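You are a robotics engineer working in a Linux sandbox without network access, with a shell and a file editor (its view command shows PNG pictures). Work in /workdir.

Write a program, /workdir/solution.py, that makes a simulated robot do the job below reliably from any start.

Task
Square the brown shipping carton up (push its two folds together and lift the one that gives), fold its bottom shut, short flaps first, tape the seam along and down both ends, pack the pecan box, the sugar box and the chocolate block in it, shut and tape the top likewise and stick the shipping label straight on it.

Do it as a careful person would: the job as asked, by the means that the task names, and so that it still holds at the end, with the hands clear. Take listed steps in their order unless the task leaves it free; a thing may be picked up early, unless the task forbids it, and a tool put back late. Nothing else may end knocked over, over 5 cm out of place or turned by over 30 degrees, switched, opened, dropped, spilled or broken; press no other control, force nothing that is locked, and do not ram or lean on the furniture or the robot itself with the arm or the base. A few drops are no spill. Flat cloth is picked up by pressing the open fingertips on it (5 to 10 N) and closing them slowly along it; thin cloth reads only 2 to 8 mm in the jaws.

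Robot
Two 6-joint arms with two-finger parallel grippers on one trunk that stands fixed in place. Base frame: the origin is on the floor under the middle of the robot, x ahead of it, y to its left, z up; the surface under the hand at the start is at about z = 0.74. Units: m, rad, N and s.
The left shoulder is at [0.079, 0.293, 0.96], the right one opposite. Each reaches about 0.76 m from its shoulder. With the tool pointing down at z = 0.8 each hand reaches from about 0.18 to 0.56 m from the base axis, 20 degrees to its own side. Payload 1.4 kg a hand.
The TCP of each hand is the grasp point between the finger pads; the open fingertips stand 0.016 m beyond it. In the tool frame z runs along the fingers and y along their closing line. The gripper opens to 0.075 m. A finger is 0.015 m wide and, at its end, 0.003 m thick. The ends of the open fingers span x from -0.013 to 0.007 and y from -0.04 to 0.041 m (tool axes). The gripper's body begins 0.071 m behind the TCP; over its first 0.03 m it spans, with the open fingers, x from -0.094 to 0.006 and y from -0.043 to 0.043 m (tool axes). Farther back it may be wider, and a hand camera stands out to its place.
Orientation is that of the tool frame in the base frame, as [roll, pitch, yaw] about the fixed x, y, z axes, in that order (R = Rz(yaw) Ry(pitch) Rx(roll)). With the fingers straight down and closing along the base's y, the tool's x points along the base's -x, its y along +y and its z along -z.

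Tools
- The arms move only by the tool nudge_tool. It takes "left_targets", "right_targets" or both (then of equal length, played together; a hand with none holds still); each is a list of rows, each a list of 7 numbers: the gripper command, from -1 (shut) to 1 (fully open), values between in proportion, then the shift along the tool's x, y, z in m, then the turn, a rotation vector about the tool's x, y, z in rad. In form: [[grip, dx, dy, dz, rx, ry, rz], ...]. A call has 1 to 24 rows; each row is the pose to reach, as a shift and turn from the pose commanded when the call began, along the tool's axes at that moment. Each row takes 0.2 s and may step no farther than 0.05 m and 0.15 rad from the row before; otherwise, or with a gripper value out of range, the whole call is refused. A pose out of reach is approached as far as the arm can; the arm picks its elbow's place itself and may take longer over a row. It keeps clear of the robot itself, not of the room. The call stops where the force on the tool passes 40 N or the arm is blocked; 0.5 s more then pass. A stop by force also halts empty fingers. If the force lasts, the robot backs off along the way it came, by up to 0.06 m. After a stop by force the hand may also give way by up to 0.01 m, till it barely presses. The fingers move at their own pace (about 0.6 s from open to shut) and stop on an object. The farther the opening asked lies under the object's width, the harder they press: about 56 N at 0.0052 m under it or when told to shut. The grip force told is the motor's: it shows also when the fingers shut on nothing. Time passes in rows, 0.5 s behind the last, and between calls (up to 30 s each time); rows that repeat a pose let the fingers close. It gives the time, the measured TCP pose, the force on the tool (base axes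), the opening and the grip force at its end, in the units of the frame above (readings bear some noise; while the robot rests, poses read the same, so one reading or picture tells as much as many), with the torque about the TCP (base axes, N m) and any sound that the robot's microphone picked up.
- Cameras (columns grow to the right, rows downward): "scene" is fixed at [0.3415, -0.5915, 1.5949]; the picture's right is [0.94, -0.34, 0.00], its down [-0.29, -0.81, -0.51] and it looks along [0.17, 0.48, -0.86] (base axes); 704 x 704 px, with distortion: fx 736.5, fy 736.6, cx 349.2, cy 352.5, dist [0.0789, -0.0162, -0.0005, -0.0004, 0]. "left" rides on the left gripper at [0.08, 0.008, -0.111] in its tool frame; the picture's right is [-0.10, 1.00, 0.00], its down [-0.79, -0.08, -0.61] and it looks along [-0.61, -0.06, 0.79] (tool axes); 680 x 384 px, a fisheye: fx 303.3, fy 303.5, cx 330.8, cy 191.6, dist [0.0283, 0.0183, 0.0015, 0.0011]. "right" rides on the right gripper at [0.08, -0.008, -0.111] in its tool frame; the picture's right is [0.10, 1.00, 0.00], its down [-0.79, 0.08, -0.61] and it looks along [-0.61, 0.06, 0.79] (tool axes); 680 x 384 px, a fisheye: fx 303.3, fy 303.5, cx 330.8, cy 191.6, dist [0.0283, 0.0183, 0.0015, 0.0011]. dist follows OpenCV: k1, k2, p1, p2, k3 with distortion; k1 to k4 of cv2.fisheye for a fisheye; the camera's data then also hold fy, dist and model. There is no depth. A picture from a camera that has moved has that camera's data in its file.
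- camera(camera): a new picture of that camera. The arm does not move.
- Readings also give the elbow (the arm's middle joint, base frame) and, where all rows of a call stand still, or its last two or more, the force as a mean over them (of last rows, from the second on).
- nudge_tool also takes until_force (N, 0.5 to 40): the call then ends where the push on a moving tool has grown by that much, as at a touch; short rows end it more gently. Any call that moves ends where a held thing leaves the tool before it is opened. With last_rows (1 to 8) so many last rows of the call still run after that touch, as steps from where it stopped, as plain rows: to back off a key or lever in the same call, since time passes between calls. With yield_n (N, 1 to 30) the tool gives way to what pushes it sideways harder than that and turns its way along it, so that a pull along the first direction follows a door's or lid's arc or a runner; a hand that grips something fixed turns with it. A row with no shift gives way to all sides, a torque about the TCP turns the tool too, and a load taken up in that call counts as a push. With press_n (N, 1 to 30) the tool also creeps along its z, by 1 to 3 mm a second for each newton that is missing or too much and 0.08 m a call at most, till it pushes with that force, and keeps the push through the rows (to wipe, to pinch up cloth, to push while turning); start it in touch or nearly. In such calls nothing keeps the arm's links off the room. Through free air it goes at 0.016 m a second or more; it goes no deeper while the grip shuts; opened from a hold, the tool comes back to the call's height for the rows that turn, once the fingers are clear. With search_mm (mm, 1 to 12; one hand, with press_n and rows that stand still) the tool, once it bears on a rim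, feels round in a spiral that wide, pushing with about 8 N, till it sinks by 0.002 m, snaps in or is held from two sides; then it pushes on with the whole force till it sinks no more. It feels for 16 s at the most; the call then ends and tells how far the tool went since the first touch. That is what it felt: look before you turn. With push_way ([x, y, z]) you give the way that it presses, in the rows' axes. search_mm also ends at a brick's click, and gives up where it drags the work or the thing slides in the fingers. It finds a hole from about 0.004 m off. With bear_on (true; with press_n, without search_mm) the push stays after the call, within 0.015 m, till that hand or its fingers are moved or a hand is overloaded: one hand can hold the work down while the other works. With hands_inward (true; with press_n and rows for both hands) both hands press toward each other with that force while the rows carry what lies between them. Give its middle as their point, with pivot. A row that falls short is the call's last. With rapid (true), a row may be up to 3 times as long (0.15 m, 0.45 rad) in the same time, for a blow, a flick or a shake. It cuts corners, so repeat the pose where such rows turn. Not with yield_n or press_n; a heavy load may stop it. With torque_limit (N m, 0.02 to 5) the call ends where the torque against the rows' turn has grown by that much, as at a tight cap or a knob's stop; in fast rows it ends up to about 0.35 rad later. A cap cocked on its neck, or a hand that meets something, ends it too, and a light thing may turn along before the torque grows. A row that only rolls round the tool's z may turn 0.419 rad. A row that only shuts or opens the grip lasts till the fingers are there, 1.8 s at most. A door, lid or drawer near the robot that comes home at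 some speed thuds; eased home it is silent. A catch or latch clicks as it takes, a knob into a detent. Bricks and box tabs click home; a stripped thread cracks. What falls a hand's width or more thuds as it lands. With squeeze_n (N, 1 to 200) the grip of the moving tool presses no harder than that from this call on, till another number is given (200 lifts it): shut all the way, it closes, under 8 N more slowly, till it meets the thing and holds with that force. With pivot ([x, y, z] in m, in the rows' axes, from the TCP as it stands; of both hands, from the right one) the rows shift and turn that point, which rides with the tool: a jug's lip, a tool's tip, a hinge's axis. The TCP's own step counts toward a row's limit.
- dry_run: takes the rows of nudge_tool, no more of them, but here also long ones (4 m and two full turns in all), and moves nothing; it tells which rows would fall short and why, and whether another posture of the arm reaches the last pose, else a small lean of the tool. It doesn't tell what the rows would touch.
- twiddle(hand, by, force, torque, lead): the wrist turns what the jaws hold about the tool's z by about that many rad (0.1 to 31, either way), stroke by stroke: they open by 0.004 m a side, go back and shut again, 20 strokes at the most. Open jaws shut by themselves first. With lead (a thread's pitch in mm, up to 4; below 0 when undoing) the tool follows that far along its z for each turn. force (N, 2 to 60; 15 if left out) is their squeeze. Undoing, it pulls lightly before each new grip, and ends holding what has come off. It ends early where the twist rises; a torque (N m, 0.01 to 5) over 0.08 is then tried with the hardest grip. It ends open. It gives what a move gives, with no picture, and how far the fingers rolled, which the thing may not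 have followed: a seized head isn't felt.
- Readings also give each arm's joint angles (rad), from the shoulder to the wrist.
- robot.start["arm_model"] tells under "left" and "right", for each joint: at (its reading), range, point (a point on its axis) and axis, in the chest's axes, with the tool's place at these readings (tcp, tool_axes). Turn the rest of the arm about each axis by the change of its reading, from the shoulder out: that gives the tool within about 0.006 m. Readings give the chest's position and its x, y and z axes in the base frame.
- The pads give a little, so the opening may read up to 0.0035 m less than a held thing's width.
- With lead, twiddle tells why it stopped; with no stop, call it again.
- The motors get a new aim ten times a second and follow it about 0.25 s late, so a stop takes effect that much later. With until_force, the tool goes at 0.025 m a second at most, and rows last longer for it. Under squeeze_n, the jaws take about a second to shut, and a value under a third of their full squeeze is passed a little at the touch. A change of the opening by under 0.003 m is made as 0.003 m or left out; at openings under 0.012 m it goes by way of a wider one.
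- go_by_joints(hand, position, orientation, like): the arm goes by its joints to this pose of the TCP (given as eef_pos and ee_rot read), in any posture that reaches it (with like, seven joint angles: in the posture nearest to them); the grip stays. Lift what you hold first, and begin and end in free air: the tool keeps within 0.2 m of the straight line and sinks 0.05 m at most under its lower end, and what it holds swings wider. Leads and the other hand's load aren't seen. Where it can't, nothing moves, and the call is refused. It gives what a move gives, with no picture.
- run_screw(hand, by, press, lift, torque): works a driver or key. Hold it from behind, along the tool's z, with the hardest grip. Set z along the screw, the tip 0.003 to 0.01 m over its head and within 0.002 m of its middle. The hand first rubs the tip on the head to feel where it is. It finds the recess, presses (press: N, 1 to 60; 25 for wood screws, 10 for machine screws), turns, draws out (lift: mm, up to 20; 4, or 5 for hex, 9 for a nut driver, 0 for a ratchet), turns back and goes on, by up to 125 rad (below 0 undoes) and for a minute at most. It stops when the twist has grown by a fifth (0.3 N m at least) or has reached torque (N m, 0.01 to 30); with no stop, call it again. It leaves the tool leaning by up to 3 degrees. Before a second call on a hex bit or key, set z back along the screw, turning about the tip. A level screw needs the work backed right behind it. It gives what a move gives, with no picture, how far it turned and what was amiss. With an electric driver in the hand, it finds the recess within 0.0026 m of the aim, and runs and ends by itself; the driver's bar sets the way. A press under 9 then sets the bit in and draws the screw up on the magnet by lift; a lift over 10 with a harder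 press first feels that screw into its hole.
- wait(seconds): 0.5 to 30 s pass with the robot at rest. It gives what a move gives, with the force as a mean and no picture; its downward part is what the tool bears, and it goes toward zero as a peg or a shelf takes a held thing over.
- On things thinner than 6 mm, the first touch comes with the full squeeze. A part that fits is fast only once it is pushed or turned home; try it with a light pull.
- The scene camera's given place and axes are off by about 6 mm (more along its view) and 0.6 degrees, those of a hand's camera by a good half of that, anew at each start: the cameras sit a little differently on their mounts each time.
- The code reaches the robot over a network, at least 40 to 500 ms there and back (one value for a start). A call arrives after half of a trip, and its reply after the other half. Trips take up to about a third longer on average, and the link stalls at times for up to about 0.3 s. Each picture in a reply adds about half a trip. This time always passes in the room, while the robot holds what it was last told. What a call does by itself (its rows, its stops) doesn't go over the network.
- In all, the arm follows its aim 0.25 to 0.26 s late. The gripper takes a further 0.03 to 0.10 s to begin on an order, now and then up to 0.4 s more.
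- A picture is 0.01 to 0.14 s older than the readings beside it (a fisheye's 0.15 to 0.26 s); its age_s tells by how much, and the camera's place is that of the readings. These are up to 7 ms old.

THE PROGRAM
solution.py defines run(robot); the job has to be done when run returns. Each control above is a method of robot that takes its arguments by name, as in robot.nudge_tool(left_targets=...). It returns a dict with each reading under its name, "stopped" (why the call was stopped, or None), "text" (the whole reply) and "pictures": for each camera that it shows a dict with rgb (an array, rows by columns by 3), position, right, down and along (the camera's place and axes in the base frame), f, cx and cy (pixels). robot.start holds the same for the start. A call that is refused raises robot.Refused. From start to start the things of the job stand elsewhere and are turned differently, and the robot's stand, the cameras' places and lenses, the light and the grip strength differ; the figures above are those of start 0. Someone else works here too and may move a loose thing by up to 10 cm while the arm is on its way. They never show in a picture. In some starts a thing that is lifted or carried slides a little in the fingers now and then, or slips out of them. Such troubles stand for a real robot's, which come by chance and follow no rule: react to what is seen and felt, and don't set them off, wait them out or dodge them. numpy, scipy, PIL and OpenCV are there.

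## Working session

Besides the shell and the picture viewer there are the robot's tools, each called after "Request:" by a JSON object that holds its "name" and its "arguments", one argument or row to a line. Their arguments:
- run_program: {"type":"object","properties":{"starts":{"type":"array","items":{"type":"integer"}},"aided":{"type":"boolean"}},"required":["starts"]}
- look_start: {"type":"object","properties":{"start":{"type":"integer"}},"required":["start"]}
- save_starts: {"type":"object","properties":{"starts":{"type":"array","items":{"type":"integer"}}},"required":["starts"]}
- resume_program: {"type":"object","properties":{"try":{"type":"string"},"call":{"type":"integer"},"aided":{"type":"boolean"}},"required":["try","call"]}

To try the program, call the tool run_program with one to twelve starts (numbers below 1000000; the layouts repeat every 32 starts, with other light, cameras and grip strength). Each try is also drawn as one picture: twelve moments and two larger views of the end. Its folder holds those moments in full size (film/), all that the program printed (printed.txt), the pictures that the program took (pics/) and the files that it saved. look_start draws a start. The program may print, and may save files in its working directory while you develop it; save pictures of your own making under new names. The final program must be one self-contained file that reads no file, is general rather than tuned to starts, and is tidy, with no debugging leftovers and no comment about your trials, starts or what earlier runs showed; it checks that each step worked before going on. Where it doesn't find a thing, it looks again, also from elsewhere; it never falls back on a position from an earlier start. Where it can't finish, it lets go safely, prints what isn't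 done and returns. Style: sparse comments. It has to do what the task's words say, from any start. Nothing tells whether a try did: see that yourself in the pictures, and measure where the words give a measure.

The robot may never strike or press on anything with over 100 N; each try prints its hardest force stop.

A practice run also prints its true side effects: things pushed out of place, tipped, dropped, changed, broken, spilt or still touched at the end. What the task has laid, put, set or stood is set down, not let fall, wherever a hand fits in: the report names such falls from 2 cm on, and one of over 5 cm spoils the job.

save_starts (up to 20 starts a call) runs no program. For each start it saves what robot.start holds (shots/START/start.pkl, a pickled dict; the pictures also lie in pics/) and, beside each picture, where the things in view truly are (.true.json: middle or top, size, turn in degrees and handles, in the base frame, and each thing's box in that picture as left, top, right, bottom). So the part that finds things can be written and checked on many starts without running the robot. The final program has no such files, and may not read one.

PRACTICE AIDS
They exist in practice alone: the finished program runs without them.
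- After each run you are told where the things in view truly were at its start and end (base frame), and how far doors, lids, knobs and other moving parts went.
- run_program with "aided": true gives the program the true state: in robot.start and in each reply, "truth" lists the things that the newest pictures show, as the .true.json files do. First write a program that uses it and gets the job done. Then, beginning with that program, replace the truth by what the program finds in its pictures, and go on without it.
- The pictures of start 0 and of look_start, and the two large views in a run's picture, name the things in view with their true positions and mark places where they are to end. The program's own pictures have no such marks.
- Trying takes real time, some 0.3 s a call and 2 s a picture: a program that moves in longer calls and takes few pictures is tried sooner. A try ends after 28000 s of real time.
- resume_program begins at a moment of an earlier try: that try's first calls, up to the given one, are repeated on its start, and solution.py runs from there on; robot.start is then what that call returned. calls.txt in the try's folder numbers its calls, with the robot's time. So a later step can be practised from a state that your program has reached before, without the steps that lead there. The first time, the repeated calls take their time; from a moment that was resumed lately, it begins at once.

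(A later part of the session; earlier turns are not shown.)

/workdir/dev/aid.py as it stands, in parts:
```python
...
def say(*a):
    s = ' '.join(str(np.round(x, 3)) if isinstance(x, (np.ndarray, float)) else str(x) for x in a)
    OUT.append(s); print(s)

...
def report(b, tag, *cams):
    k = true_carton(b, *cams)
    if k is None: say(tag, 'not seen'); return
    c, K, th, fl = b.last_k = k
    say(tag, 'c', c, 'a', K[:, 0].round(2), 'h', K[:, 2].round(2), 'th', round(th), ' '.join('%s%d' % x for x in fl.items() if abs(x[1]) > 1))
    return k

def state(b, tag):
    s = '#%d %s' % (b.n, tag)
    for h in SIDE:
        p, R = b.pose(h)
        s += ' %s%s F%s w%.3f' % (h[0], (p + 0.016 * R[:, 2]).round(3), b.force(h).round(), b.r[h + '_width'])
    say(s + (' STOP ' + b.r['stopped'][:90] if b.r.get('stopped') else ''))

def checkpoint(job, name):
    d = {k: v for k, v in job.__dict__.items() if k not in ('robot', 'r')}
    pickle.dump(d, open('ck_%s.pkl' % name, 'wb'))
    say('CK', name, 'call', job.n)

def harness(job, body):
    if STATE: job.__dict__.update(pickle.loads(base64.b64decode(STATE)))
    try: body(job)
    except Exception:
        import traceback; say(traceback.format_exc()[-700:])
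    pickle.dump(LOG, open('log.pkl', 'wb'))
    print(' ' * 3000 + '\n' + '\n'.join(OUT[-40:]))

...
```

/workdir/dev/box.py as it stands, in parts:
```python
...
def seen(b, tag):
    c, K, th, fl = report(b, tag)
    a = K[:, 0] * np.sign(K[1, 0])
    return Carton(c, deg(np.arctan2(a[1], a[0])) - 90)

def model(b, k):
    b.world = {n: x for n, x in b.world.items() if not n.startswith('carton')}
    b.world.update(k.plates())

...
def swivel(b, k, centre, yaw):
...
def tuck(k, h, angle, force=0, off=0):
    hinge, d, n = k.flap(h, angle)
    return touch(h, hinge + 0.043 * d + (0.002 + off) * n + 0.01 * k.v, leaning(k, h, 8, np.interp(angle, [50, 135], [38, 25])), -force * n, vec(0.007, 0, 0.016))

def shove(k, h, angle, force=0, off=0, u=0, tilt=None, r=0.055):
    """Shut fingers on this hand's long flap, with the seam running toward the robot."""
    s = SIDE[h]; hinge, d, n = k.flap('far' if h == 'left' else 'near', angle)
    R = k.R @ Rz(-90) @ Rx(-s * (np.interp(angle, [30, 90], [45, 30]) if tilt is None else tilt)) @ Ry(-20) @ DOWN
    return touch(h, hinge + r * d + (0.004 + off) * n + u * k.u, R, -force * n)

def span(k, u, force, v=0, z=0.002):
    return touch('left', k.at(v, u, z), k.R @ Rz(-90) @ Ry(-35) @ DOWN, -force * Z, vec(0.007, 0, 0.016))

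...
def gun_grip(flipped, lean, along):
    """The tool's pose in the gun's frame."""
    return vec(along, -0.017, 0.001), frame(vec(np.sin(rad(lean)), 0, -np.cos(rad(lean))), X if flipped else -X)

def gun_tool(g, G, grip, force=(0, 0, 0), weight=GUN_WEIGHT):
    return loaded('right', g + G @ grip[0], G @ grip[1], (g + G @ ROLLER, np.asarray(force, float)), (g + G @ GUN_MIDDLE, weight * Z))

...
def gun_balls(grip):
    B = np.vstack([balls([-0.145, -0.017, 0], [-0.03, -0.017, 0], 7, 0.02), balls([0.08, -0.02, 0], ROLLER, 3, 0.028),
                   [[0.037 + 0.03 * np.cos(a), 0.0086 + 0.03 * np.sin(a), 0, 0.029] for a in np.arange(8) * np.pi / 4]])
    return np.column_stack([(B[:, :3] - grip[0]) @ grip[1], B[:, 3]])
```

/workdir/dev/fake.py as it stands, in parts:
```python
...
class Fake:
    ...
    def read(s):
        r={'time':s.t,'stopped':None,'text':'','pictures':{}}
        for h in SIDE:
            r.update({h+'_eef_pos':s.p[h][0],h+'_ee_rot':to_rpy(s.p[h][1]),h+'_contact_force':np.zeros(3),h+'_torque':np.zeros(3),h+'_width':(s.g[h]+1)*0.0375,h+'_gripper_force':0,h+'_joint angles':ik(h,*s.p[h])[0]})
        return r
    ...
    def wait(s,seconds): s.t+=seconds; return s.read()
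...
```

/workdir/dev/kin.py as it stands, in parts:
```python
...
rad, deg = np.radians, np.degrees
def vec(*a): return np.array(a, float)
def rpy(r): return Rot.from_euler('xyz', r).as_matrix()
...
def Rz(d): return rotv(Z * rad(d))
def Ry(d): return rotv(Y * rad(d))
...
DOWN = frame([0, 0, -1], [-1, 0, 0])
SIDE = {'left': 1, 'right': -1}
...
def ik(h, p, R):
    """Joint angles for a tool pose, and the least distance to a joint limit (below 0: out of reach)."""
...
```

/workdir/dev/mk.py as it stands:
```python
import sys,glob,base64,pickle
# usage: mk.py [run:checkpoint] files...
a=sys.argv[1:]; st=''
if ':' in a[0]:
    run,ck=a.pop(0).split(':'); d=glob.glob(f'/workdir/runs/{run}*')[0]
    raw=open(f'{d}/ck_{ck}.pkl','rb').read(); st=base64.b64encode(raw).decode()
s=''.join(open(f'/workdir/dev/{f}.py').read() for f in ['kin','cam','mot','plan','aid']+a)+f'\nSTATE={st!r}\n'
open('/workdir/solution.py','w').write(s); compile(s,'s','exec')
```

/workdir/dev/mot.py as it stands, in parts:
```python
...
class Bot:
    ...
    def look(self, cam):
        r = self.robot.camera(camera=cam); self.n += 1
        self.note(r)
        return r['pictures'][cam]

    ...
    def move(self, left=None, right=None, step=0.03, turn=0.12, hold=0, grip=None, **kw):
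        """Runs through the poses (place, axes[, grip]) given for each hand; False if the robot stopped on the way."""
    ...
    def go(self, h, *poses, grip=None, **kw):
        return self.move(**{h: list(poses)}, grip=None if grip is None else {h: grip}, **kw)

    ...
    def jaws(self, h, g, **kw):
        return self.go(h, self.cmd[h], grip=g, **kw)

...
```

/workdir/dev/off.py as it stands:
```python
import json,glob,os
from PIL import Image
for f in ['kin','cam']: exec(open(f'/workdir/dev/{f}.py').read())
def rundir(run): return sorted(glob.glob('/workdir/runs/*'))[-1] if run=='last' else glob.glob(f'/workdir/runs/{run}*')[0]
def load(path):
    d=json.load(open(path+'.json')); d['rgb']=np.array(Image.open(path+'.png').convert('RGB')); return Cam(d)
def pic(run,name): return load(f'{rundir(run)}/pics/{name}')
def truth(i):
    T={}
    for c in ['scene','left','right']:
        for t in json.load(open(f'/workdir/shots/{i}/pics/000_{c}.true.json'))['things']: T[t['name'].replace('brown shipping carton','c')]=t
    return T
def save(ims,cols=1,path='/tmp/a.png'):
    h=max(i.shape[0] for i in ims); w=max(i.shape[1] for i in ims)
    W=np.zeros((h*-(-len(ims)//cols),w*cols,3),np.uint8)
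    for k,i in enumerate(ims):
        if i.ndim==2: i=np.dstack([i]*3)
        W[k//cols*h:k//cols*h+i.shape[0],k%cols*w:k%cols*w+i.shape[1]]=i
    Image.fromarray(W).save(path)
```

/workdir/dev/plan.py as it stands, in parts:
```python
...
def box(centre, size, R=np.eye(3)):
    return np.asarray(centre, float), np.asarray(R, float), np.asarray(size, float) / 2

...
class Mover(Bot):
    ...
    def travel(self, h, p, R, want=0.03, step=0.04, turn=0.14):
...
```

```bash
cd /workdir; ls runs/032_start27 runs/032_start27/film runs/032_start27/pics | head -120; cat runs/032_start27/printed.txt | head -60
```

```text
runs/032_start27:
calls.txt
ck_gun.pkl
ck_held.pkl
ck_tucked.pkl
ck_turned.pkl
film
film.png
log.pkl
pics
printed.txt
solution.py

runs/032_start27/film:
00_166s.png
01_166s.png
02_171s.png
03_204s.png
04_207s.png
05_219s.png
06_232s.png
07_235s.png
08_238s.png
09_242s.png
10_262s.png
11_277s.png

runs/032_start27/pics:
146_scene.json
146_scene.png
147_scene.json
147_scene.png
150_scene.json
150_scene.png
152_scene.json
152_scene.png
154_scene.json
154_scene.png
156_scene.json
156_scene.png
159_scene.json
159_scene.png
161_scene.json
161_scene.png
167_scene.json
167_scene.png
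169_scene.json
169_scene.png
171_scene.json
171_scene.png
178_scene.json
178_scene.png
180_scene.json
180_scene.png
182_scene.json
182_scene.png
184_scene.json
184_scene.png
186_scene.json
186_scene.png
187_scene.json
187_scene.png
189_scene.json
189_scene.png
192_scene.json
192_scene.png
198_right.json
198_right.png
203_right.json
203_right.png
208_right.json
208_right.png
210_right.json
210_right.png
start c [ 0.413 -0.039  0.876] a [-0.2   0.98  0.  ] h [-0. -0. -1.] th 88 fb-2 lb74 rb100
tuck125 c [ 0.413 -0.039  0.876] a [-0.2   0.98  0.  ] h [-0. -0. -1.] th 88 fb-2 lb121 rb133
tuck132 c [ 0.413 -0.039  0.876] a [-0.2   0.98  0.  ] h [-0. -0. -1.] th 88 fb-2 lb124 rb133
tuck138 c [ 0.413 -0.039  0.876] a [-0.2   0.98  0.  ] h [-0. -0. -1.] th 88 fb-2 lb127 rb133
tuck143 c [ 0.413 -0.039  0.876] a [-0.2   0.98  0.  ] h [-0. -0. -1.] th 88 fb-2 lb134 rb133
end c [ 0.413 -0.039  0.876] a [-0.2   0.98  0.  ] h [-0. -0. -1.] th 88 lb135 rb133
tucked c [ 0.413 -0.039  0.876] a [-0.2   0.98  0.  ] h [-0. -0. -1.] th 88 lb82 rb91
CK tucked call 129
0.36 left ('near', 0, -40, 0, -1)
#134 swung l[ 0.398 -0.096  0.98 ] F[-8.  2.  0.] w0.003 r[ 0.472 -0.129  0.991] F[ 5. -1. -1.] w0.000
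swung c [ 0.409 -0.027  0.88 ] a [-0.86  0.51  0.04] h [-0.03  0.02 -1.  ] th 88 fb3 lb82 rb91
opened c [ 0.409 -0.026  0.876] a [-0.87  0.5   0.  ] h [-0. -0. -1.] th 88 lb82 rb91
turned c [ 0.401 -0.013  0.876] a [-0.82  0.58  0.  ] h [-0. -0. -1.] th 88 lb82 rb91
CK turned call 139
  gaps  left {'margin': 0.173}
  gaps  right {'margin': 0.734}
#144 10 l[0.451 0.048 0.983] F[2. 3. 2.] w0.000 r[ 0.353 -0.076  0.981] F[-2. -2.  0.] w0.000
   c [ 0.392 -0.007  0.876] a [-0.72  0.69  0.  ] h [-0. -0. -1.] th 88 bb9 fb6 lb82 rb91
#146 20 l[0.448 0.035 0.984] F[6. 4. 3.] w0.000 r[ 0.351 -0.071  0.97 ] F[-5. -6.  2.] w0.000
   c [ 0.393 -0.006  0.876] a [-0.72  0.69  0.  ] h [-0. -0. -1.] th 89 bb21 bt2 fb8 lb82 rb91
#148 45 l[0.442 0.028 0.974] F[1. 5. 6.] w0.000 r[ 0.349 -0.067  0.935] F[-4. -5.  2.] w0.000
   c [ 0.396 -0.004  0.876] a [-0.73  0.69  0.  ] h [-0. -0. -1.] th 88 bb38 bt2 ft-2 lb83 rb91
#150 70 l[0.434 0.019 0.949] F[2. 2. 6.] w0.000 r[ 0.353 -0.064  0.917] F[-4. -4.  1.] w0.000
   c [ 0.4   -0.     0.876] a [-0.73  0.69  0.  ] h [-0. -0. -1.] th 88 bb72 bt6 fb2 ft-3 lb88 rb91
#152 90 l[0.437 0.023 0.931] F[0. 6. 8.] w0.000 r[ 0.361 -0.059  0.908] F[-7. -6.  7.] w0.000
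   c [0.405 0.006 0.876] a [-0.73  0.69  0.  ] h [-0. -0. -1.] th 88 bb90 bt11 fb6 ft-6 lb90 rb91
shut c [0.405 0.006 0.876] a [-0.73  0.69  0.  ] h [-0. -0. -1.] th 88 bb90 bt11 fb6 ft-6 lb90 rb91
#155 aside l[0.421 0.043 0.93 ] F[ 2. -0.  4.] w0.000 r[ 0.409 -0.083  0.893] F[-2. -0. -0.] w0.000
aside c [0.402 0.017 0.876] a [-0.86  0.51  0.  ] h [-0. -0. -1.] th 92 bb90 lb90 rb91
#157 span l[0.407 0.037 0.928] F[2. 2. 9.] w0.075 r[ 0.409 -0.087  0.891] F[-1. -2.  1.] w0.000
held c [0.39  0.01  0.876] a [-0.92  0.4   0.  ] h [-0. -0. -1.] th 92 bb81 lb89 rb91
CK held call 159
#163 gun l[0.407 0.036 0.928] F[1. 1. 9.] w0.075 r[ 0.433 -0.344  0.756] F[-1.  0.  2.] w0.022
#164 swung l[0.407 0.036 0.927] F[1. 1. 9.] w0.075 r[ 0.527 -0.402  0.766] F[-3.  1. -4.] w0.022
gun [0.528, -0.336, 0.784] 75.0 3
gun [0.522, -0.337, 0.769] 76.0 0
flipped 0.586
#173 gun l[0.406 0.035 0.927] F[1. 2. 9.] w0.075 r[ 0.528 -0.388  0.757] F[-2.  0.  1.] w0.022
#175 lifted l[0.406 0.035 0.927] F[ 1.  1. 10.] w0.075 r[ 0.531 -0.389  0.851] F[-1.  0. -4.] w0.022
gun [0.525, -0.339, 0.86] 76.0 1
#177 mean l[0.406 0.035 0.927] F[ 1.  2. 10.] w0.075 r[ 0.531 -0.389  0.851] F[ 0. -0. -4.] w0.022
CK gun call 177
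                                                                                                                                                                                                                                                                                                                                                                                                                                                                                                                                                                                                                                                                                                                                                                                                                                                                                                                                                                                                                                                                                                                                                                                                                                                                                                                                                                                                                                                                                                                                                                                                                                                                                                                                                                                                                                                                                                                                                                                                                                                                                                                                                                                                                                                                                                                                                                                                                                                                                                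                                                                                                                                                                                                                                                                                                                                                                                                                                                                                                                                                                                                                        
start c [ 0.413 -0.039  0.876] a [-0.2   0.98  0.  ] h [-0. -0. -1.] th 88 fb-2 lb74 rb100
tuck125 c [ 0.413 -0.039  0.876] a [-0.2   0.98  0.  ] h [-0. -0. -1.] th 88 fb-2 lb121 rb133
tuck132 c [ 0.413 -0.039  0.876] a [-0.2   0.98  0.  ] h [-0. -0. -1.] th 88 fb-2 lb124 rb133
tuck138 c [ 0.413 -0.039  0.876] a [-0.2   0.98  0.  ] h [-0. -0. -1.] th 88 fb-2 lb127 rb133
tuck143 c [ 0.413 -0.039  0.876] a [-0.2   0.98  0.  ] h [-0. -0. -1.] th 88 fb-2 lb134 rb133
end c [ 0.413 -0.039  0.876] a [-0.2   0.98  0.  ] h [-0. -0. -1.] th 88 lb135 rb133
tucked c [ 0.413 -0.039  0.876] a [-0.2   0.98  0.  ] h [-0. -0. -1.] th 88 lb82 rb91
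CK tucked call 129
0.36 left ('near', 0, -40, 0, -1)
#134 swung l[ 0.398 -0.096  0.98 ] F[-8.  2.  0.] w0.003 r[ 0.472 -0.129  0.991] F[ 5. -1. -1.] w0.000
swung c [ 0.409 -0.027  0.88 ] a [-0.86  0.51  0.04] h [-0.03  0.02 -1.  ] th 88 fb3 lb82 rb91
opened c [ 0.409 -0.026  0.876] a [-0.87  0.5   0.  ] h [-0. -0. -1.] th 88 lb82 rb91
turned c [ 0.401 -0.013  0.876] a [-0.82  0.58  0.  ] h [-0. -0. -1.] th 88 lb82 rb91
CK turned call 139
#144 10 l[0.451 0.048 0.983] F[2. 3. 2.] w0.000 r[ 0.353 -0.076  0.981] F[-2. -2.  0.] w0.000
   c [ 0.392 -0.007  0.876] a [-0.72  0.69  0.  ] h [-0. -0. -1.] th 88 bb9 fb6 lb82 rb91
#146 20 l[0.448 0.035 0.984] F[6. 4. 3.] w0.000 r[ 0.351 -0.071  0.97 ] F[-5. -6.  2.] w0.000
```

View /workdir/runs/032_start27/film.png

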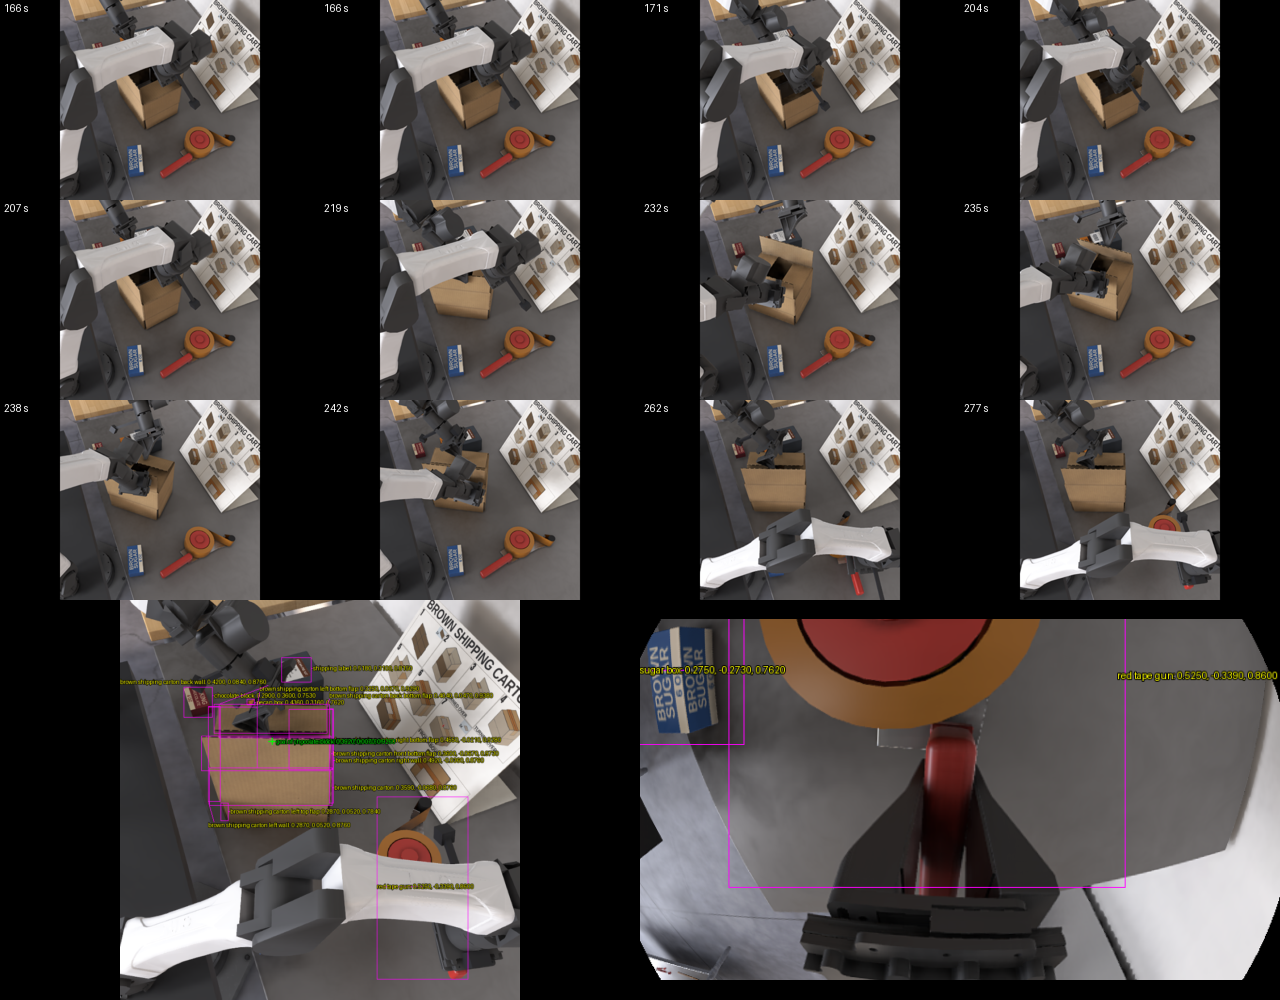

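View /workdir/start0/pics/000_scene.png

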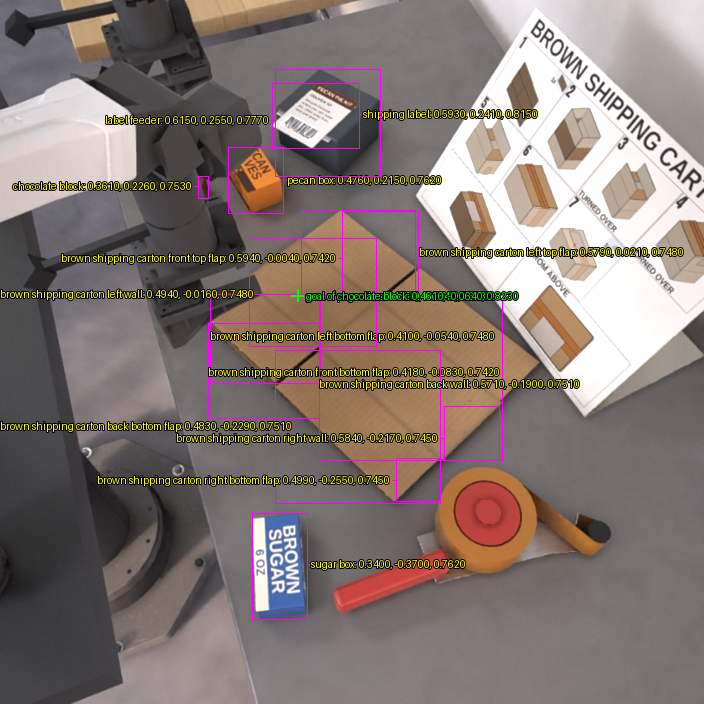

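```bash
cd /workdir; cat > /tmp/t1.py <<'E'
exec(open('/workdir/dev/off.py').read())
import glob
rows=[]
for d in sorted(glob.glob('runs/*')):
    f=d+'/log.pkl'
    if not os.path.exists(f): continue
    L=pickle.load(open(f,'rb'))
    print(d,len(L))
    if d.endswith('032_start27'):
      for h in SIDE:
        prev=None
        for cmd,r in L:
            q=ik(h,*cmd[h][:2])[0]; m=np.array(r[h+'_joint angles'])
            m6=np.delete(m,2) if len(m)==7 else m
            qm=ik(h,np.array(r[h+'_eef_pos']),rpy(r[h+'_ee_rot']))[0]
            if prev is not None and np.abs(q-prev).max()>1e-4: print(h[0],np.sign(np.round(q-prev,3)).astype(int),np.round((qm-q)*1000).astype(int),np.round(r[h+'_contact_force']),np.round((np.array(r[h+'_eef_pos'])-cmd[h][0])*1000))
            prev=q
E
python3 /tmp/t1.py
```

```text
runs/007_start27 27
runs/010_start27 11
runs/011_start27 14
runs/012_start27 19
runs/019_start27 9
runs/020_start27 9
runs/021_start27 19
runs/022_start27 16
runs/023_start27 1
runs/024_start27 19
runs/025_start27 22
runs/026_start27 15
runs/027_start27 15
runs/028_start27 9
runs/029_start27 6
runs/030_start27 15
runs/031_start27 14
runs/032_start27 38
l [-1  1  1  1  1 -1] [  6 -25 -15 -33 -22   0] [-1. -0.  1.] [  7. -13.  17.]
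l [-1  1  1  1  1 -1] [  8 -24 -19 -41 -30  -1] [-1. -1.  4.] [  9. -17.  18.]
l [-1 -1  1 -1  1 -1] [ 12 -20 -24 -47 -29   4] [ 0. -3.  3.] [ 10. -20.  18.]
l [-1 -1  1 -1  1 -1] [ 11 -15 -23 -51 -29   0] [ 3. -4.  2.] [ 11. -19.  16.]
l [-1 -1 -1  1 -1 -1] [ 2 10  2 -6  7  2] [ 1. -1.  0.] [ 1. -0. -5.]
l [ 1 -1 -1  1  1  1] [-1  2  5 -5 -3 -3] [-1.  1. -2.] [ 0. -0. -2.]
l [ 1  1  1 -1  1  1] [ 0 -3 -7  6 -3 -2] [ 0. -0.  1.] [-0. -0.  3.]
l [ 1  1 -1  1  1  1] [ 37 -29  10  25 -99 -35] [-8.  2.  0.] [-30. -16.   6.]
l [ 1 -1  0  1  1  1] [ -5   9   4  -4 -11  -7] [-0.  1. -2.] [ 1. -0. -5.]
l [-1  1 -1  1 -1 -1] [-2 -2  2 -4  2  0] [-4.  1. -1.] [1. 1. 0.]
l [ 1 -1  1 -1 -1  1] [-30  22 -27 -14  25 -17] [2. 3. 2.] [16. 12. -7.]
l [ 1 -1  1 -1 -1  1] [-41  -9 -15 -61  48 -16] [6. 4. 3.] [27. 16.  0.]
l [ 1 -1  1 -1  1  1] [-46 -36 -22 -58  34  -8] [1. 5. 6.] [29. 15. 17.]
l [ 1 -1  1 -1  1  1] [-26 -21 -30 -33  14  -5] [2. 2. 6.] [21.  5. 16.]
l [ 1 -1  1 -1  1  1] [-25 -42 -33 -37  -2  -1] [0. 6. 8.] [22.  1. 28.]
l [ 1 -1  1 -1  1 -1] [ -7 -13 -30 -75  11  -1] [ 2. -0.  4.] [ 24. -11.  22.]
l [1 1 1 1 1 1] [-15 -50 -43 -86  81 -31] [2. 2. 9.] [40. -5. 41.]
r [ 0  1  1 -1  1  1] [  4 -16  -9  -8 -41  -2] [-2.  2.  2.] [ 1. 10. 10.]
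r [-1 -1 -1  1 -1 -1] [ 2 -4  4 -2  4  2] [-3. -0. -1.] [-1. -0.  0.]
r [ 1 -1  1 -1  1  1] [  1  -7   9  -1   1 -10] [-2. -1.  0.] [-2. -1. -2.]
r [ 1  1 -1 -1  1  1] [ -4  -6   8  42  16 -10] [-2. -2.  0.] [-5. -9. -9.]
r [ 1  1 -1 -1 -1  1] [ -8 -16  18  72  21 -22] [-5. -6.  2.] [-10. -15. -15.]
r [ 1  1 -1  1  1 -1] [ -9 -10  22 108  12 -25] [-4. -5.  2.] [-19. -21. -22.]
r [ 1  1 -1  1  1 -1] [ -6 -16  20 113  12 -17] [-4. -4.  1.] [-21. -22. -15.]
r [ 1  1 -1  1  1 -1] [ -7 -40   4  70   4  -7] [-7. -6.  7.] [-10. -12.   6.]
r [-1 -1  1 -1 -1  1] [  0  -9   1  23  -3 -14] [-2. -0. -0.] [-4. -2. -1.]
r [ 1 -1 -1  1  1  1] [ 1  2  8 -4 -3 -7] [ 1.  0. -1.] [-1. -0. -3.]
r [-1  1 -1 -1 -1 -1] [-1 -8 14 -6  4  1] [-1.  0. -1.] [-3. -1. -0.]
r [ 1  1 -1 -1  1  1] [-1 -5  5  3 -1 -1] [-1.  0.  0.] [-2.  0.  0.]
r [-1  1 -1  1 -1 -1] [  0  16  16 -14  47   0] [-3.  1. -4.] [ -6.  -7. -12.]
r [ 0  1  1 -1  1 -1] [ -1  -3   9 -12  23   0] [ 1. -0.  2.] [-1. -4. -1.]
r [-1 -1 -1  1  0 -1] [  0   0  15 -10   0   1] [-0.  1. -0.] [-2.  1. -4.]
r [ 1  1 -1 -1  1  1] [-1 -2 -4  3  2 -2] [1. 0. 0.] [ 0. -1.  2.]
r [-1  1  1  1  1  1] [  1  14 -16   3  -1  -3] [1. 1. 1.] [ 2. -0. -2.]
r [ 1  1  1 -1  0  1] [-2 -5 -8  8 -2 -2] [-2.  0.  0.] [ 1. -1.  4.]
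r [ 0 -1 -1  1 -1  1] [  0  30  13 -23  65  -3] [-1.  0. -4.] [ -4.  -9. -22.]
```

```bash
cd /workdir; cat > dev/e15.py <<'E'
def gun_truth(b,tag='gun'):
    for c in ('scene','right','left'):
        b.truth={}; b.look(c); t=b.truth.get('red tape gun')
        if t: say(tag,t['centre'],t['yaw'],t['tilt']); return vec(*t['centre']),Rz(t['yaw'])
def park(b,h):
    p,R=b.cmd[h]; b.go(h,(p-0.04*R[:,2],R)); b.travel(h,vec(0.33,0.3*SIDE[h],1.03),Ry(-25)@DOWN)
def body(b):
    k=seen(b,'start'); k.angles.update(left=80,right=90); model(b,k)
    def both(f,*ways,**kw): return b.move(**{h:[f(k,h,**w) for w in ways] for h in SIDE},**kw)
    D=dict
    both(tuck,D(angle=70),D(angle=90,force=3),D(angle=115,force=5),step=0.015)
    a=145
    for i in range(6):
        b.move(left=tuck(k,'left',a,6),right=tuck(k,'right',130,5)); r=report(b,'tuck%d'%a); e=153-r[3].get('lb',153)
        if e<2: break
        a+=min(0.6*e,8)
    b.wait(12)
    both(tuck,D(angle=110),D(angle=80),D(angle=50,off=0.03),step=0.015); k=seen(b,'tucked'); k.angles.update(left=90,right=90); model(b,k)
    for h in SIDE: park(b,h)
    checkpoint(b,'tucked')
    swivel(b,k,(0.45,0.0),68)
    k=seen(b,'turned'); k.angles.update(left=90,right=90); model(b,k); checkpoint(b,'turned')
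    for h in SIDE:
        b.jaws(h,-1); b.travel(h,*shove(k,h,0,off=0.03))
    for w in (D(angle=10,force=3),D(angle=25,force=4),D(angle=45,force=5),D(angle=70,force=5),D(angle=90,force=7)):
        both(shove,w,step=0.015); state(b,w['angle']); r=report(b,'  ')
        if w['angle']==45 and min(r[3].get('bb',90),r[3].get('fb',90))<20: return
    k=seen(b,'shut'); k.angles.update(left=90,right=90,near=90,far=90); model(b,k)
    b.wait(10)
    b.move(right=shove(k,'right',90,8,u=-0.07,tilt=45,r=0.045),left=span(k,0.03,8,0.03),step=0.008); state(b,'aside'); report(b,'aside')
    b.go('left',(*span(k,0.03,8,0.03),-0.7),(*span(k,0.03,8,0.0),1),span(k,0.03,14),step=0.005); state(b,'span')
    p,R=b.cmd['right']; b.go('right',(p-0.06*R[:,2]+0.04*Z,R)); k=seen(b,'held'); k.angles.update(left=90,right=90,near=90,far=90); model(b,k); b.k=k.__dict__
    checkpoint(b,'held')
    g,G=vec(0.489,-0.316,0.769),Rz(10)
    n=gun_grip(False,20,-0.065); p,R=gun_tool(g,G,n,weight=0)
    b.jaws('right',0.5); b.travel('right',p-0.07*R[:,2],R); b.go('right',(p,R),step=0.015); b.jaws('right',-1); state(b,'gun')
    del b.world['gun']
    roll=g+G@vec(0.037,0.009,0)
    way=[(roll-Rz(y)@vec(0.037,0.009,0)+0.008*Z,Rz(y)) for y in np.linspace(10,75,5)]
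    b.go('right',*[gun_tool(*w,n) for w in way],step=0.015); state(b,'swung')
    g,G=way[-1][0]-0.008*Z,way[-1][1]; b.go('right',gun_tool(g,G,n,weight=0)); b.jaws('right',0.5)
    p,R=b.cmd['right']; b.go('right',(p-0.07*R[:,2],R))
    if 'Fake' not in str(b.robot): g,G=gun_truth(b)
    b.world['gun']=box(g,[0.307,0.125,0.058],G)
    f=gun_grip(True,10,-0.05); p,R=gun_tool(g,G,f,weight=0); say('flipped',ik('right',p,R)[1])
    b.travel('right',p-0.07*R[:,2],R); b.go('right',(p,R),step=0.015); b.jaws('right',-1); state(b,'gun'); b.look('right')
    b.go('right',gun_tool(g+0.1*Z,G,f),step=0.015); state(b,'lifted'); gun_truth(b)
    del b.world['gun']; b.held['right']=gun_balls(f)
    checkpoint(b,'gun')
def run(robot): harness(Mover(robot),body)
E
python3 dev/mk.py 032:tucked box e15 && python3 dev/fake.py
```

```text
CK tucked call 142
0.36 left ('near', 0, -40, 0, -1)
CK turned call 149
Traceback (most recent call last):
  File "/workdir/solution.py", line 387, in harness
    try: body(job)
         ~~~~^^^^^
  File "/workdir/solution.py", line 563, in body
    b.jaws(h,-1); b.travel(h,*shove(k,h,0,off=0.03))
                  ~~~~~~~~^^^^^^^^^^^^^^^^^^^^^^^^^^
  File "/workdir/solution.py", line 324, in travel
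    if margin < 0: raise RuntimeError('the %s hand cannot reach %s' % (h, p.round(2)))
                   ^^^^^^^^^^^^^^^^^^^^^^^^^^^^^^^^^^^^^^^^^^^^^^^^^^^^^^^^^^^^^^^^^^^
RuntimeError: the left hand cannot reach [0.38 0.06 0.94]
```

Request:
{"name": "resume_program", "arguments": {
  "try": "032_start27",
  "call": 129,
  "aided": true
}}

```text
start 27: the program ran to its end; ended at 267 s after 39 calls; force stops 0; side effects: kit carton back bottom is still touched; kit carton front bottom is still touched; picture: runs/033_start27/film.png
truly, at the start (base frame, m): brown shipping carton middle [0.425, 0.1, 0.742], turned -90.0 degrees; pecan box middle [0.436, 0.316, 0.762], turned 87.0 degrees; brown shipping carton inside top [0.375, 0.1, 0.823], turned -90.0 degrees; sugar box middle [0.275, -0.273, 0.762], turned 75.0 degrees; chocolate block middle [0.29, 0.36, 0.753], turned -92.0 degrees; shipping label middle [0.518, 0.31, 0.815], turned -90.0 degrees; brown shipping carton back bottom flap middle [0.329, -0.06, 0.751], turned to 0.0 degrees (shut 90.0, open 0.0); brown shipping carton right bottom flap middle [0.333, -0.09, 0.745], turned to -0.0 degrees (shut 90.0, open 0.0); brown shipping carton left bottom flap middle [0.333, 0.13, 0.748], turned to 0.0 degrees (shut 90.0, open 0.0); brown shipping carton back wall middle [0.425, -0.06, 0.751], turned to 178.0 degrees (shut 90.0, open 0.0); brown shipping carton front bottom flap middle [0.329, 0.1, 0.742], turned to 0.0 degrees (shut 90.0, open 0.0); brown shipping carton left wall middle [0.425, 0.13, 0.748], turned to 2.0 degrees (shut 90.0, open 0.0); label feeder middle [0.544, 0.31, 0.777], turned -90.0 degrees; brown shipping carton right wall middle [0.425, -0.09,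 0.745], turned to 2.0 degrees (shut 90.0, open 0.0); brown shipping carton left top flap middle [0.517, 0.13, 0.748], turned to 0.0 degrees (shut 90.0, open 0.0); brown shipping carton back top flap middle [0.521, -0.06, 0.751], turned to 0.0 degrees (shut 90.0, open 0.0)
truly, at the end (base frame, m): brown shipping carton middle [0.404, -0.074, 0.876], turned -23.0 degrees; pecan box middle [0.436, 0.316, 0.762], turned 87.0 degrees; brown shipping carton inside top [0.436, 0.001, 0.926], turned -23.0 degrees; sugar box middle [0.275, -0.273, 0.762], turned 75.0 degrees; chocolate block middle [0.29, 0.36, 0.753], turned -92.0 degrees; shipping label middle [0.518, 0.31, 0.815], turned -90.0 degrees; brown shipping carton back bottom flap middle [0.467, 0.055, 0.967], turned to 29.6 degrees (shut 90.0, open 0.0); brown shipping carton front bottom flap middle [0.406, -0.068, 0.972], turned to 9.4 degrees (shut 90.0, open 0.0); brown shipping carton back wall middle [0.474, 0.073, 0.876], turned to 92.4 degrees (shut 90.0, open 0.0); brown shipping carton right bottom flap middle [0.505, -0.027, 0.927], turned to 91.3 degrees (shut 90.0, open 0.0); brown shipping carton left bottom flap middle [0.373, 0.026, 0.925], turned to 93.6 degrees (shut 90.0, open 0.0); brown shipping carton left wall middle [0.336, 0.044, 0.876], turned to 87.6 degrees (shut 90.0, open 0.0); brown shipping carton right wall middle [0.542, -0.045, 0.876], turned to 87.6 degrees (shut 90.0, open 0.0); brown shipping carton front top flap middle [0.402, -0.077, 0.78], turned to -4.2 degrees (shut 90.0, open 0.0); brown shipping carton back top flap middle [0.473, 0.07, 0.78], turned to 5.3 degrees (shut 90.0, open 0.0); brown shipping carton left top flap middle [0.336, 0.044, 0.784], turned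 to -0.0 degrees (shut 90.0, open 0.0)
truly, parts that move: brown shipping carton back bottom flap turns from 90 (shut) to 0 (open) degrees: 0 at the start, -1.4 to 29.6 on the way, 29.6 at the end; brown shipping carton right bottom flap turns from 90 (shut) to 0 (open) degrees: -0 at the start, -0 to 144.5 on the way, 91.3 at the end; brown shipping carton left bottom flap turns from 90 (shut) to 0 (open) degrees: 0 at the start, 0 to 153.7 on the way, 93.6 at the end; brown shipping carton back wall turns from 90 (shut) to 0 (open) degrees: 178 at the start, 92.4 to 178 on the way, 92.4 at the end; brown shipping carton front bottom flap turns from 90 (shut) to 0 (open) degrees: 0 at the start, -1.5 to 11.6 on the way, 9.4 at the end; brown shipping carton left wall turns from 90 (shut) to 0 (open) degrees: 2 at the start, 2 to 87.6 on the way, 87.6 at the end; brown shipping carton right wall turns from 90 (shut) to 0 (open) degrees: 2 at the start, 2 to 87.6 on the way, 87.6 at the end; brown shipping carton left top flap turns from 90 (shut) to 0 (open) degrees: 0 at the start, 0 to 0 on the way, -0 at the end
                                                                                                                                                                                                                                                                                                                                                                                                                                                                                                                                                                                                                                                                                                                                                                                                                                                                                                            
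start c [ 0.413 -0.039  0.876] a [-0.2   0.98  0.  ] h [-0. -0. -1.] th 88 lb82 rb91
tuck145 c [ 0.413 -0.039  0.876] a [-0.2   0.98  0.  ] h [-0. -0. -1.] th 88 lb136 rb144
tuck153 c [ 0.413 -0.039  0.876] a [-0.2   0.98  0.  ] h [-0. -0. -1.] th 88 lb143 rb144
tuck159 c [ 0.413 -0.039  0.876] a [-0.2   0.98  0.  ] h [-0. -0. -1.] th 88 lb149 rb144
tuck161 c [ 0.413 -0.039  0.876] a [-0.2   0.98  0.  ] h [-0. -0. -1.] th 88 lb151 rb144
tuck162 c [ 0.413 -0.039  0.876] a [-0.2   0.98  0.  ] h [-0. -0. -1.] th 88 lb154 rb144
tucked c [ 0.412 -0.038  0.876] a [-0.2   0.98  0.  ] h [-0. -0. -1.] th 88 lb99 rb98
CK tucked call 148
0.36 left ('near', 0, -40, 0, -1)
#153 swung l[ 0.427 -0.076  0.976] F[-2.  3.  1.] w0.002 r[ 0.337 -0.298  1.015] F[ 0. -1.  0.] w0.000
swung c [ 0.436 -0.005  0.876] a [-0.92  0.39  0.  ] h [-0. -0. -1.] th 88 lb95 rb95
opened c [ 0.436 -0.005  0.876] a [-0.92  0.39  0.  ] h [-0. -0. -1.] th 88 lb95 rb95
turned c [ 0.436 -0.005  0.876] a [-0.92  0.39  0.  ] h [-0. -0. -1.] th 88 lb95 rb95
CK turned call 158
#163 10 l[0.466 0.066 0.986] F[4. 2. 1.] w0.000 r[ 0.402 -0.075  0.984] F[-2. -3. -1.] w0.000
   c [ 0.436 -0.007  0.876] a [-0.92  0.39  0.  ] h [-0. -0. -1.] th 88 bb8 fb6 lb94 rb92
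#165 25 l[0.467 0.061 0.981] F[2. 6. 2.] w0.000 r[ 0.406 -0.07   0.976] F[-4. -7.  3.] w0.000
   c [ 0.437 -0.005  0.876] a [-0.92  0.4   0.  ] h [-0. -0. -1.] th 88 bb15 bt2 fb12 lb94 rb91
#167 45 l[0.473 0.056 0.966] F[ 2. 10.  3.] w0.000 r[ 0.408 -0.068  0.958] F[ -7. -11.   6.] w0.000
   c [ 0.439 -0.001  0.876] a [-0.92  0.4   0.  ] h [-0. -0. -1.] th 88 bb30 bt5 fb10 ft-4 lb94 rb91
```

```bash
cd /workdir; python3 - <<'E'
s=open('dev/e15.py').read()
a=s.index("    both(tuck,D(angle=70)"); b=s.index("    for h in SIDE:\n        b.jaws(h,-1)")
s=s[:a]+s[b:]
s=s.replace("k.angles.update(left=80,right=90)","k.angles.update(left=90,right=90)")
s=s.replace("D(angle=10,force=3),D(angle=25,force=4),D(angle=45,force=5),D(angle=70,force=5),D(angle=90,force=7)","D(angle=5,force=3,r=0.065),D(angle=15,force=7,r=0.065),D(angle=30,force=7,r=0.065),D(angle=45,force=7,r=0.062),D(angle=70,force=7,r=0.058),D(angle=90,force=8)")
s=s.replace("shove(k,h,0,off=0.03)","shove(k,h,0,off=0.03,r=0.065)")
open('dev/e16.py','w').write(s)
E
python3 dev/mk.py 033:turned box e16 && python3 dev/fake.py
```

```text
(no output)
```

Request:
{"name": "resume_program", "arguments": {
  "try": "033_start27",
  "call": 158,
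  "aided": true
}}

```text
start 27: the program ran to its end; ended at 269 s after 13 calls; force stops 0; side effects: kit carton back bottom is still touched; kit carton front bottom is still touched; picture: runs/034_start27/film.png
truly, at the start (base frame, m): brown shipping carton middle [0.425, 0.1, 0.742], turned -90.0 degrees; pecan box middle [0.436, 0.316, 0.762], turned 87.0 degrees; brown shipping carton inside top [0.375, 0.1, 0.823], turned -90.0 degrees; sugar box middle [0.275, -0.273, 0.762], turned 75.0 degrees; chocolate block middle [0.29, 0.36, 0.753], turned -92.0 degrees; shipping label middle [0.518, 0.31, 0.815], turned -90.0 degrees; brown shipping carton back bottom flap middle [0.329, -0.06, 0.751], turned to 0.0 degrees (shut 90.0, open 0.0); brown shipping carton right bottom flap middle [0.333, -0.09, 0.745], turned to -0.0 degrees (shut 90.0, open 0.0); brown shipping carton left bottom flap middle [0.333, 0.13, 0.748], turned to 0.0 degrees (shut 90.0, open 0.0); brown shipping carton back wall middle [0.425, -0.06, 0.751], turned to 178.0 degrees (shut 90.0, open 0.0); brown shipping carton front bottom flap middle [0.329, 0.1, 0.742], turned to 0.0 degrees (shut 90.0, open 0.0); brown shipping carton left wall middle [0.425, 0.13, 0.748], turned to 2.0 degrees (shut 90.0, open 0.0); label feeder middle [0.544, 0.31, 0.777], turned -90.0 degrees; brown shipping carton right wall middle [0.425, -0.09, 0.745], turned to 2.0 degrees (shut 90.0, open 0.0); brown shipping carton left top flap middle [0.517, 0.13, 0.748], turned to 0.0 degrees (shut 90.0, open 0.0); brown shipping carton back top flap middle [0.521, -0.06, 0.751], turned to 0.0 degrees (shut 90.0, open 0.0)
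truly, at the end (base frame, m): brown shipping carton middle [0.406, -0.061, 0.876], turned -26.0 degrees; pecan box middle [0.436, 0.316, 0.762], turned 87.0 degrees; brown shipping carton inside top [0.442, 0.013, 0.926], turned -26.0 degrees; sugar box middle [0.275, -0.273, 0.762], turned 75.0 degrees; chocolate block middle [0.29, 0.36, 0.753], turned -92.0 degrees; shipping label middle [0.518, 0.31, 0.815], turned -90.0 degrees; brown shipping carton front bottom flap middle [0.408, -0.057, 0.973], turned to 5.5 degrees (shut 90.0, open 0.0); brown shipping carton back bottom flap middle [0.468, 0.052, 0.952], turned to 60.0 degrees (shut 90.0, open 0.0); brown shipping carton left bottom flap middle [0.38, 0.041, 0.925], turned to 94.1 degrees (shut 90.0, open 0.0); brown shipping carton right bottom flap middle [0.509, -0.018, 0.926], turned to 92.4 degrees (shut 90.0, open 0.0); brown shipping carton back wall middle [0.483, 0.084, 0.876], turned to 92.4 degrees (shut 90.0, open 0.0); brown shipping carton left wall middle [0.344, 0.06, 0.876], turned to 87.6 degrees (shut 90.0, open 0.0); brown shipping carton right wall middle [0.545, -0.037, 0.876], turned to 87.6 degrees (shut 90.0, open 0.0); brown shipping carton front top flap middle [0.405, -0.062, 0.78], turned to -2.0 degrees (shut 90.0, open 0.0); brown shipping carton back top flap middle [0.482, 0.081, 0.78], turned to 3.6 degrees (shut 90.0, open 0.0); brown shipping carton left top flap middle [0.344, 0.06, 0.784], turned to -0.0 degrees (shut 90.0, open 0.0)
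truly, parts that move: brown shipping carton back bottom flap turns from 90 (shut) to 0 (open) degrees: 0 at the start, -1.4 to 60 on the way, 60 at the end; brown shipping carton right bottom flap turns from 90 (shut) to 0 (open) degrees: -0 at the start, -0 to 144.5 on the way, 92.4 at the end; brown shipping carton left bottom flap turns from 90 (shut) to 0 (open) degrees: 0 at the start, 0 to 153.7 on the way, 94.1 at the end; brown shipping carton back wall turns from 90 (shut) to 0 (open) degrees: 178 at the start, 92.4 to 178 on the way, 92.4 at the end; brown shipping carton front bottom flap turns from 90 (shut) to 0 (open) degrees: 0 at the start, -1.4 to 13.7 on the way, 5.5 at the end; brown shipping carton left wall turns from 90 (shut) to 0 (open) degrees: 2 at the start, 2 to 87.6 on the way, 87.6 at the end; brown shipping carton right wall turns from 90 (shut) to 0 (open) degrees: 2 at the start, 2 to 87.6 on the way, 87.6 at the end; brown shipping carton left top flap turns from 90 (shut) to 0 (open) degrees: 0 at the start, 0 to 0 on the way, -0 at the end
                                                                                                                                                                                                                                                                                                                                                                                                                                                                                                                                                                                                                                                                                                                                                                                                                                                                                                                                                                                                                                                                                                                                                                                                                                                                                                                                                          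                                                                                                                                                                                                                                                                                                                                                                
start c [ 0.436 -0.005  0.876] a [-0.92  0.39  0.  ] h [-0. -0. -1.] th 88 lb95 rb95
#164 5 l[0.466 0.066 0.995] F[-1.  3. -2.] w0.000 r[ 0.4   -0.076  0.996] F[-2. -3.  1.] w0.000
   c [ 0.435 -0.007  0.877] a [-0.92  0.4   0.  ] h [-0.    0.01 -1.  ] th 88 bb6 fb5 lb94 rb93
#166 15 l[0.462 0.054 0.996] F[3. 6. 2.] w0.000 r[ 0.403 -0.066  0.994] F[-2. -6.  2.] w0.000
   c [ 0.435 -0.007  0.876] a [-0.92  0.4   0.  ] h [-0. -0. -1.] th 88 bb17 fb14 lb94 rb92
#168 30 l[0.459 0.043 0.982] F[3. 4. 2.] w0.000 r[ 0.406 -0.059  0.975] F[-2. -7.  2.] w0.000
   c [0.44  0.004 0.876] a [-0.91  0.41  0.  ] h [-0. -0. -1.] th 88 bb40 bt4 fb13 lb94 rb92
#170 45 l[0.457 0.037 0.966] F[2. 5. 2.] w0.000 r[ 0.406 -0.055  0.954] F[-3. -5.  3.] w0.000
   c [0.445 0.012 0.876] a [-0.9   0.43  0.  ] h [-0. -0. -1.] th 88 bb60 bt4 fb6 ft-2 lb94 rb92
```

```bash
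cd /workdir; python3 - <<'E'
s=open('dev/box.py').read()
s=s.replace("def shove(k, h, angle, force=0, off=0, u=0, tilt=None, r=0.055):","def shove(k, h, angle, force=0, off=0, u=0, tilt=None, r=0.055, side=0):")
s=s.replace("+ u * k.u, R, -force * n)","+ u * k.u, R, -force * n - s * side * k.v)")
open('dev/box.py','w').write(s)
s=open('dev/e16.py').read()
a=s.index("    for h in SIDE:\n        b.jaws(h,-1)"); b=s.index("    k=seen(b,'shut')")
s=s[:a]+'''    for h,r in (('left',0.045),('right',0.068)):
        b.jaws(h,-1); b.travel(h,*shove(k,h,0,off=0.03,r=r))
    for a,f,r in ((5,3,0.068),(15,6.5,0.068),(30,6.5,0.068),(45,6.5,0.066),(70,7,0.062),(90,14,0.06)):
        c=f*np.cos(rad(a))
        b.move(right=shove(k,'right',a,f,r=r),left=shove(k,'left',c,c,r=0.045),step=0.015); state(b,a); t=report(b,'  ')
    if t[3].get('fb',0)<80: return
    k=seen(b,'half')
    b.go('left',shove(k,'left',0,off=0.01,r=0.045),shove(k,'left',0,off=0.01,r=0.068),step=0.015)
    for a,f,r in ((5,3,0.068),(15,6.5,0.068),(30,6.5,0.068),(45,6.5,0.066),(70,7,0.062),(90,8,0.055)):
        c=f*np.cos(rad(a))
        b.move(left=shove(k,'left',a,f,r=r),right=shove(k,'right',90,15 if a<80 else 8,r=0.06,side=0.7*c),step=0.015); state(b,a); t=report(b,'  ')
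    if t[3].get('bb',0)<80: return
'''+s[b:]
open('dev/e16.py','w').write(s)
E
python3 dev/mk.py 033:turned box e16 && python3 dev/fake.py
```

```text
(no output)
```

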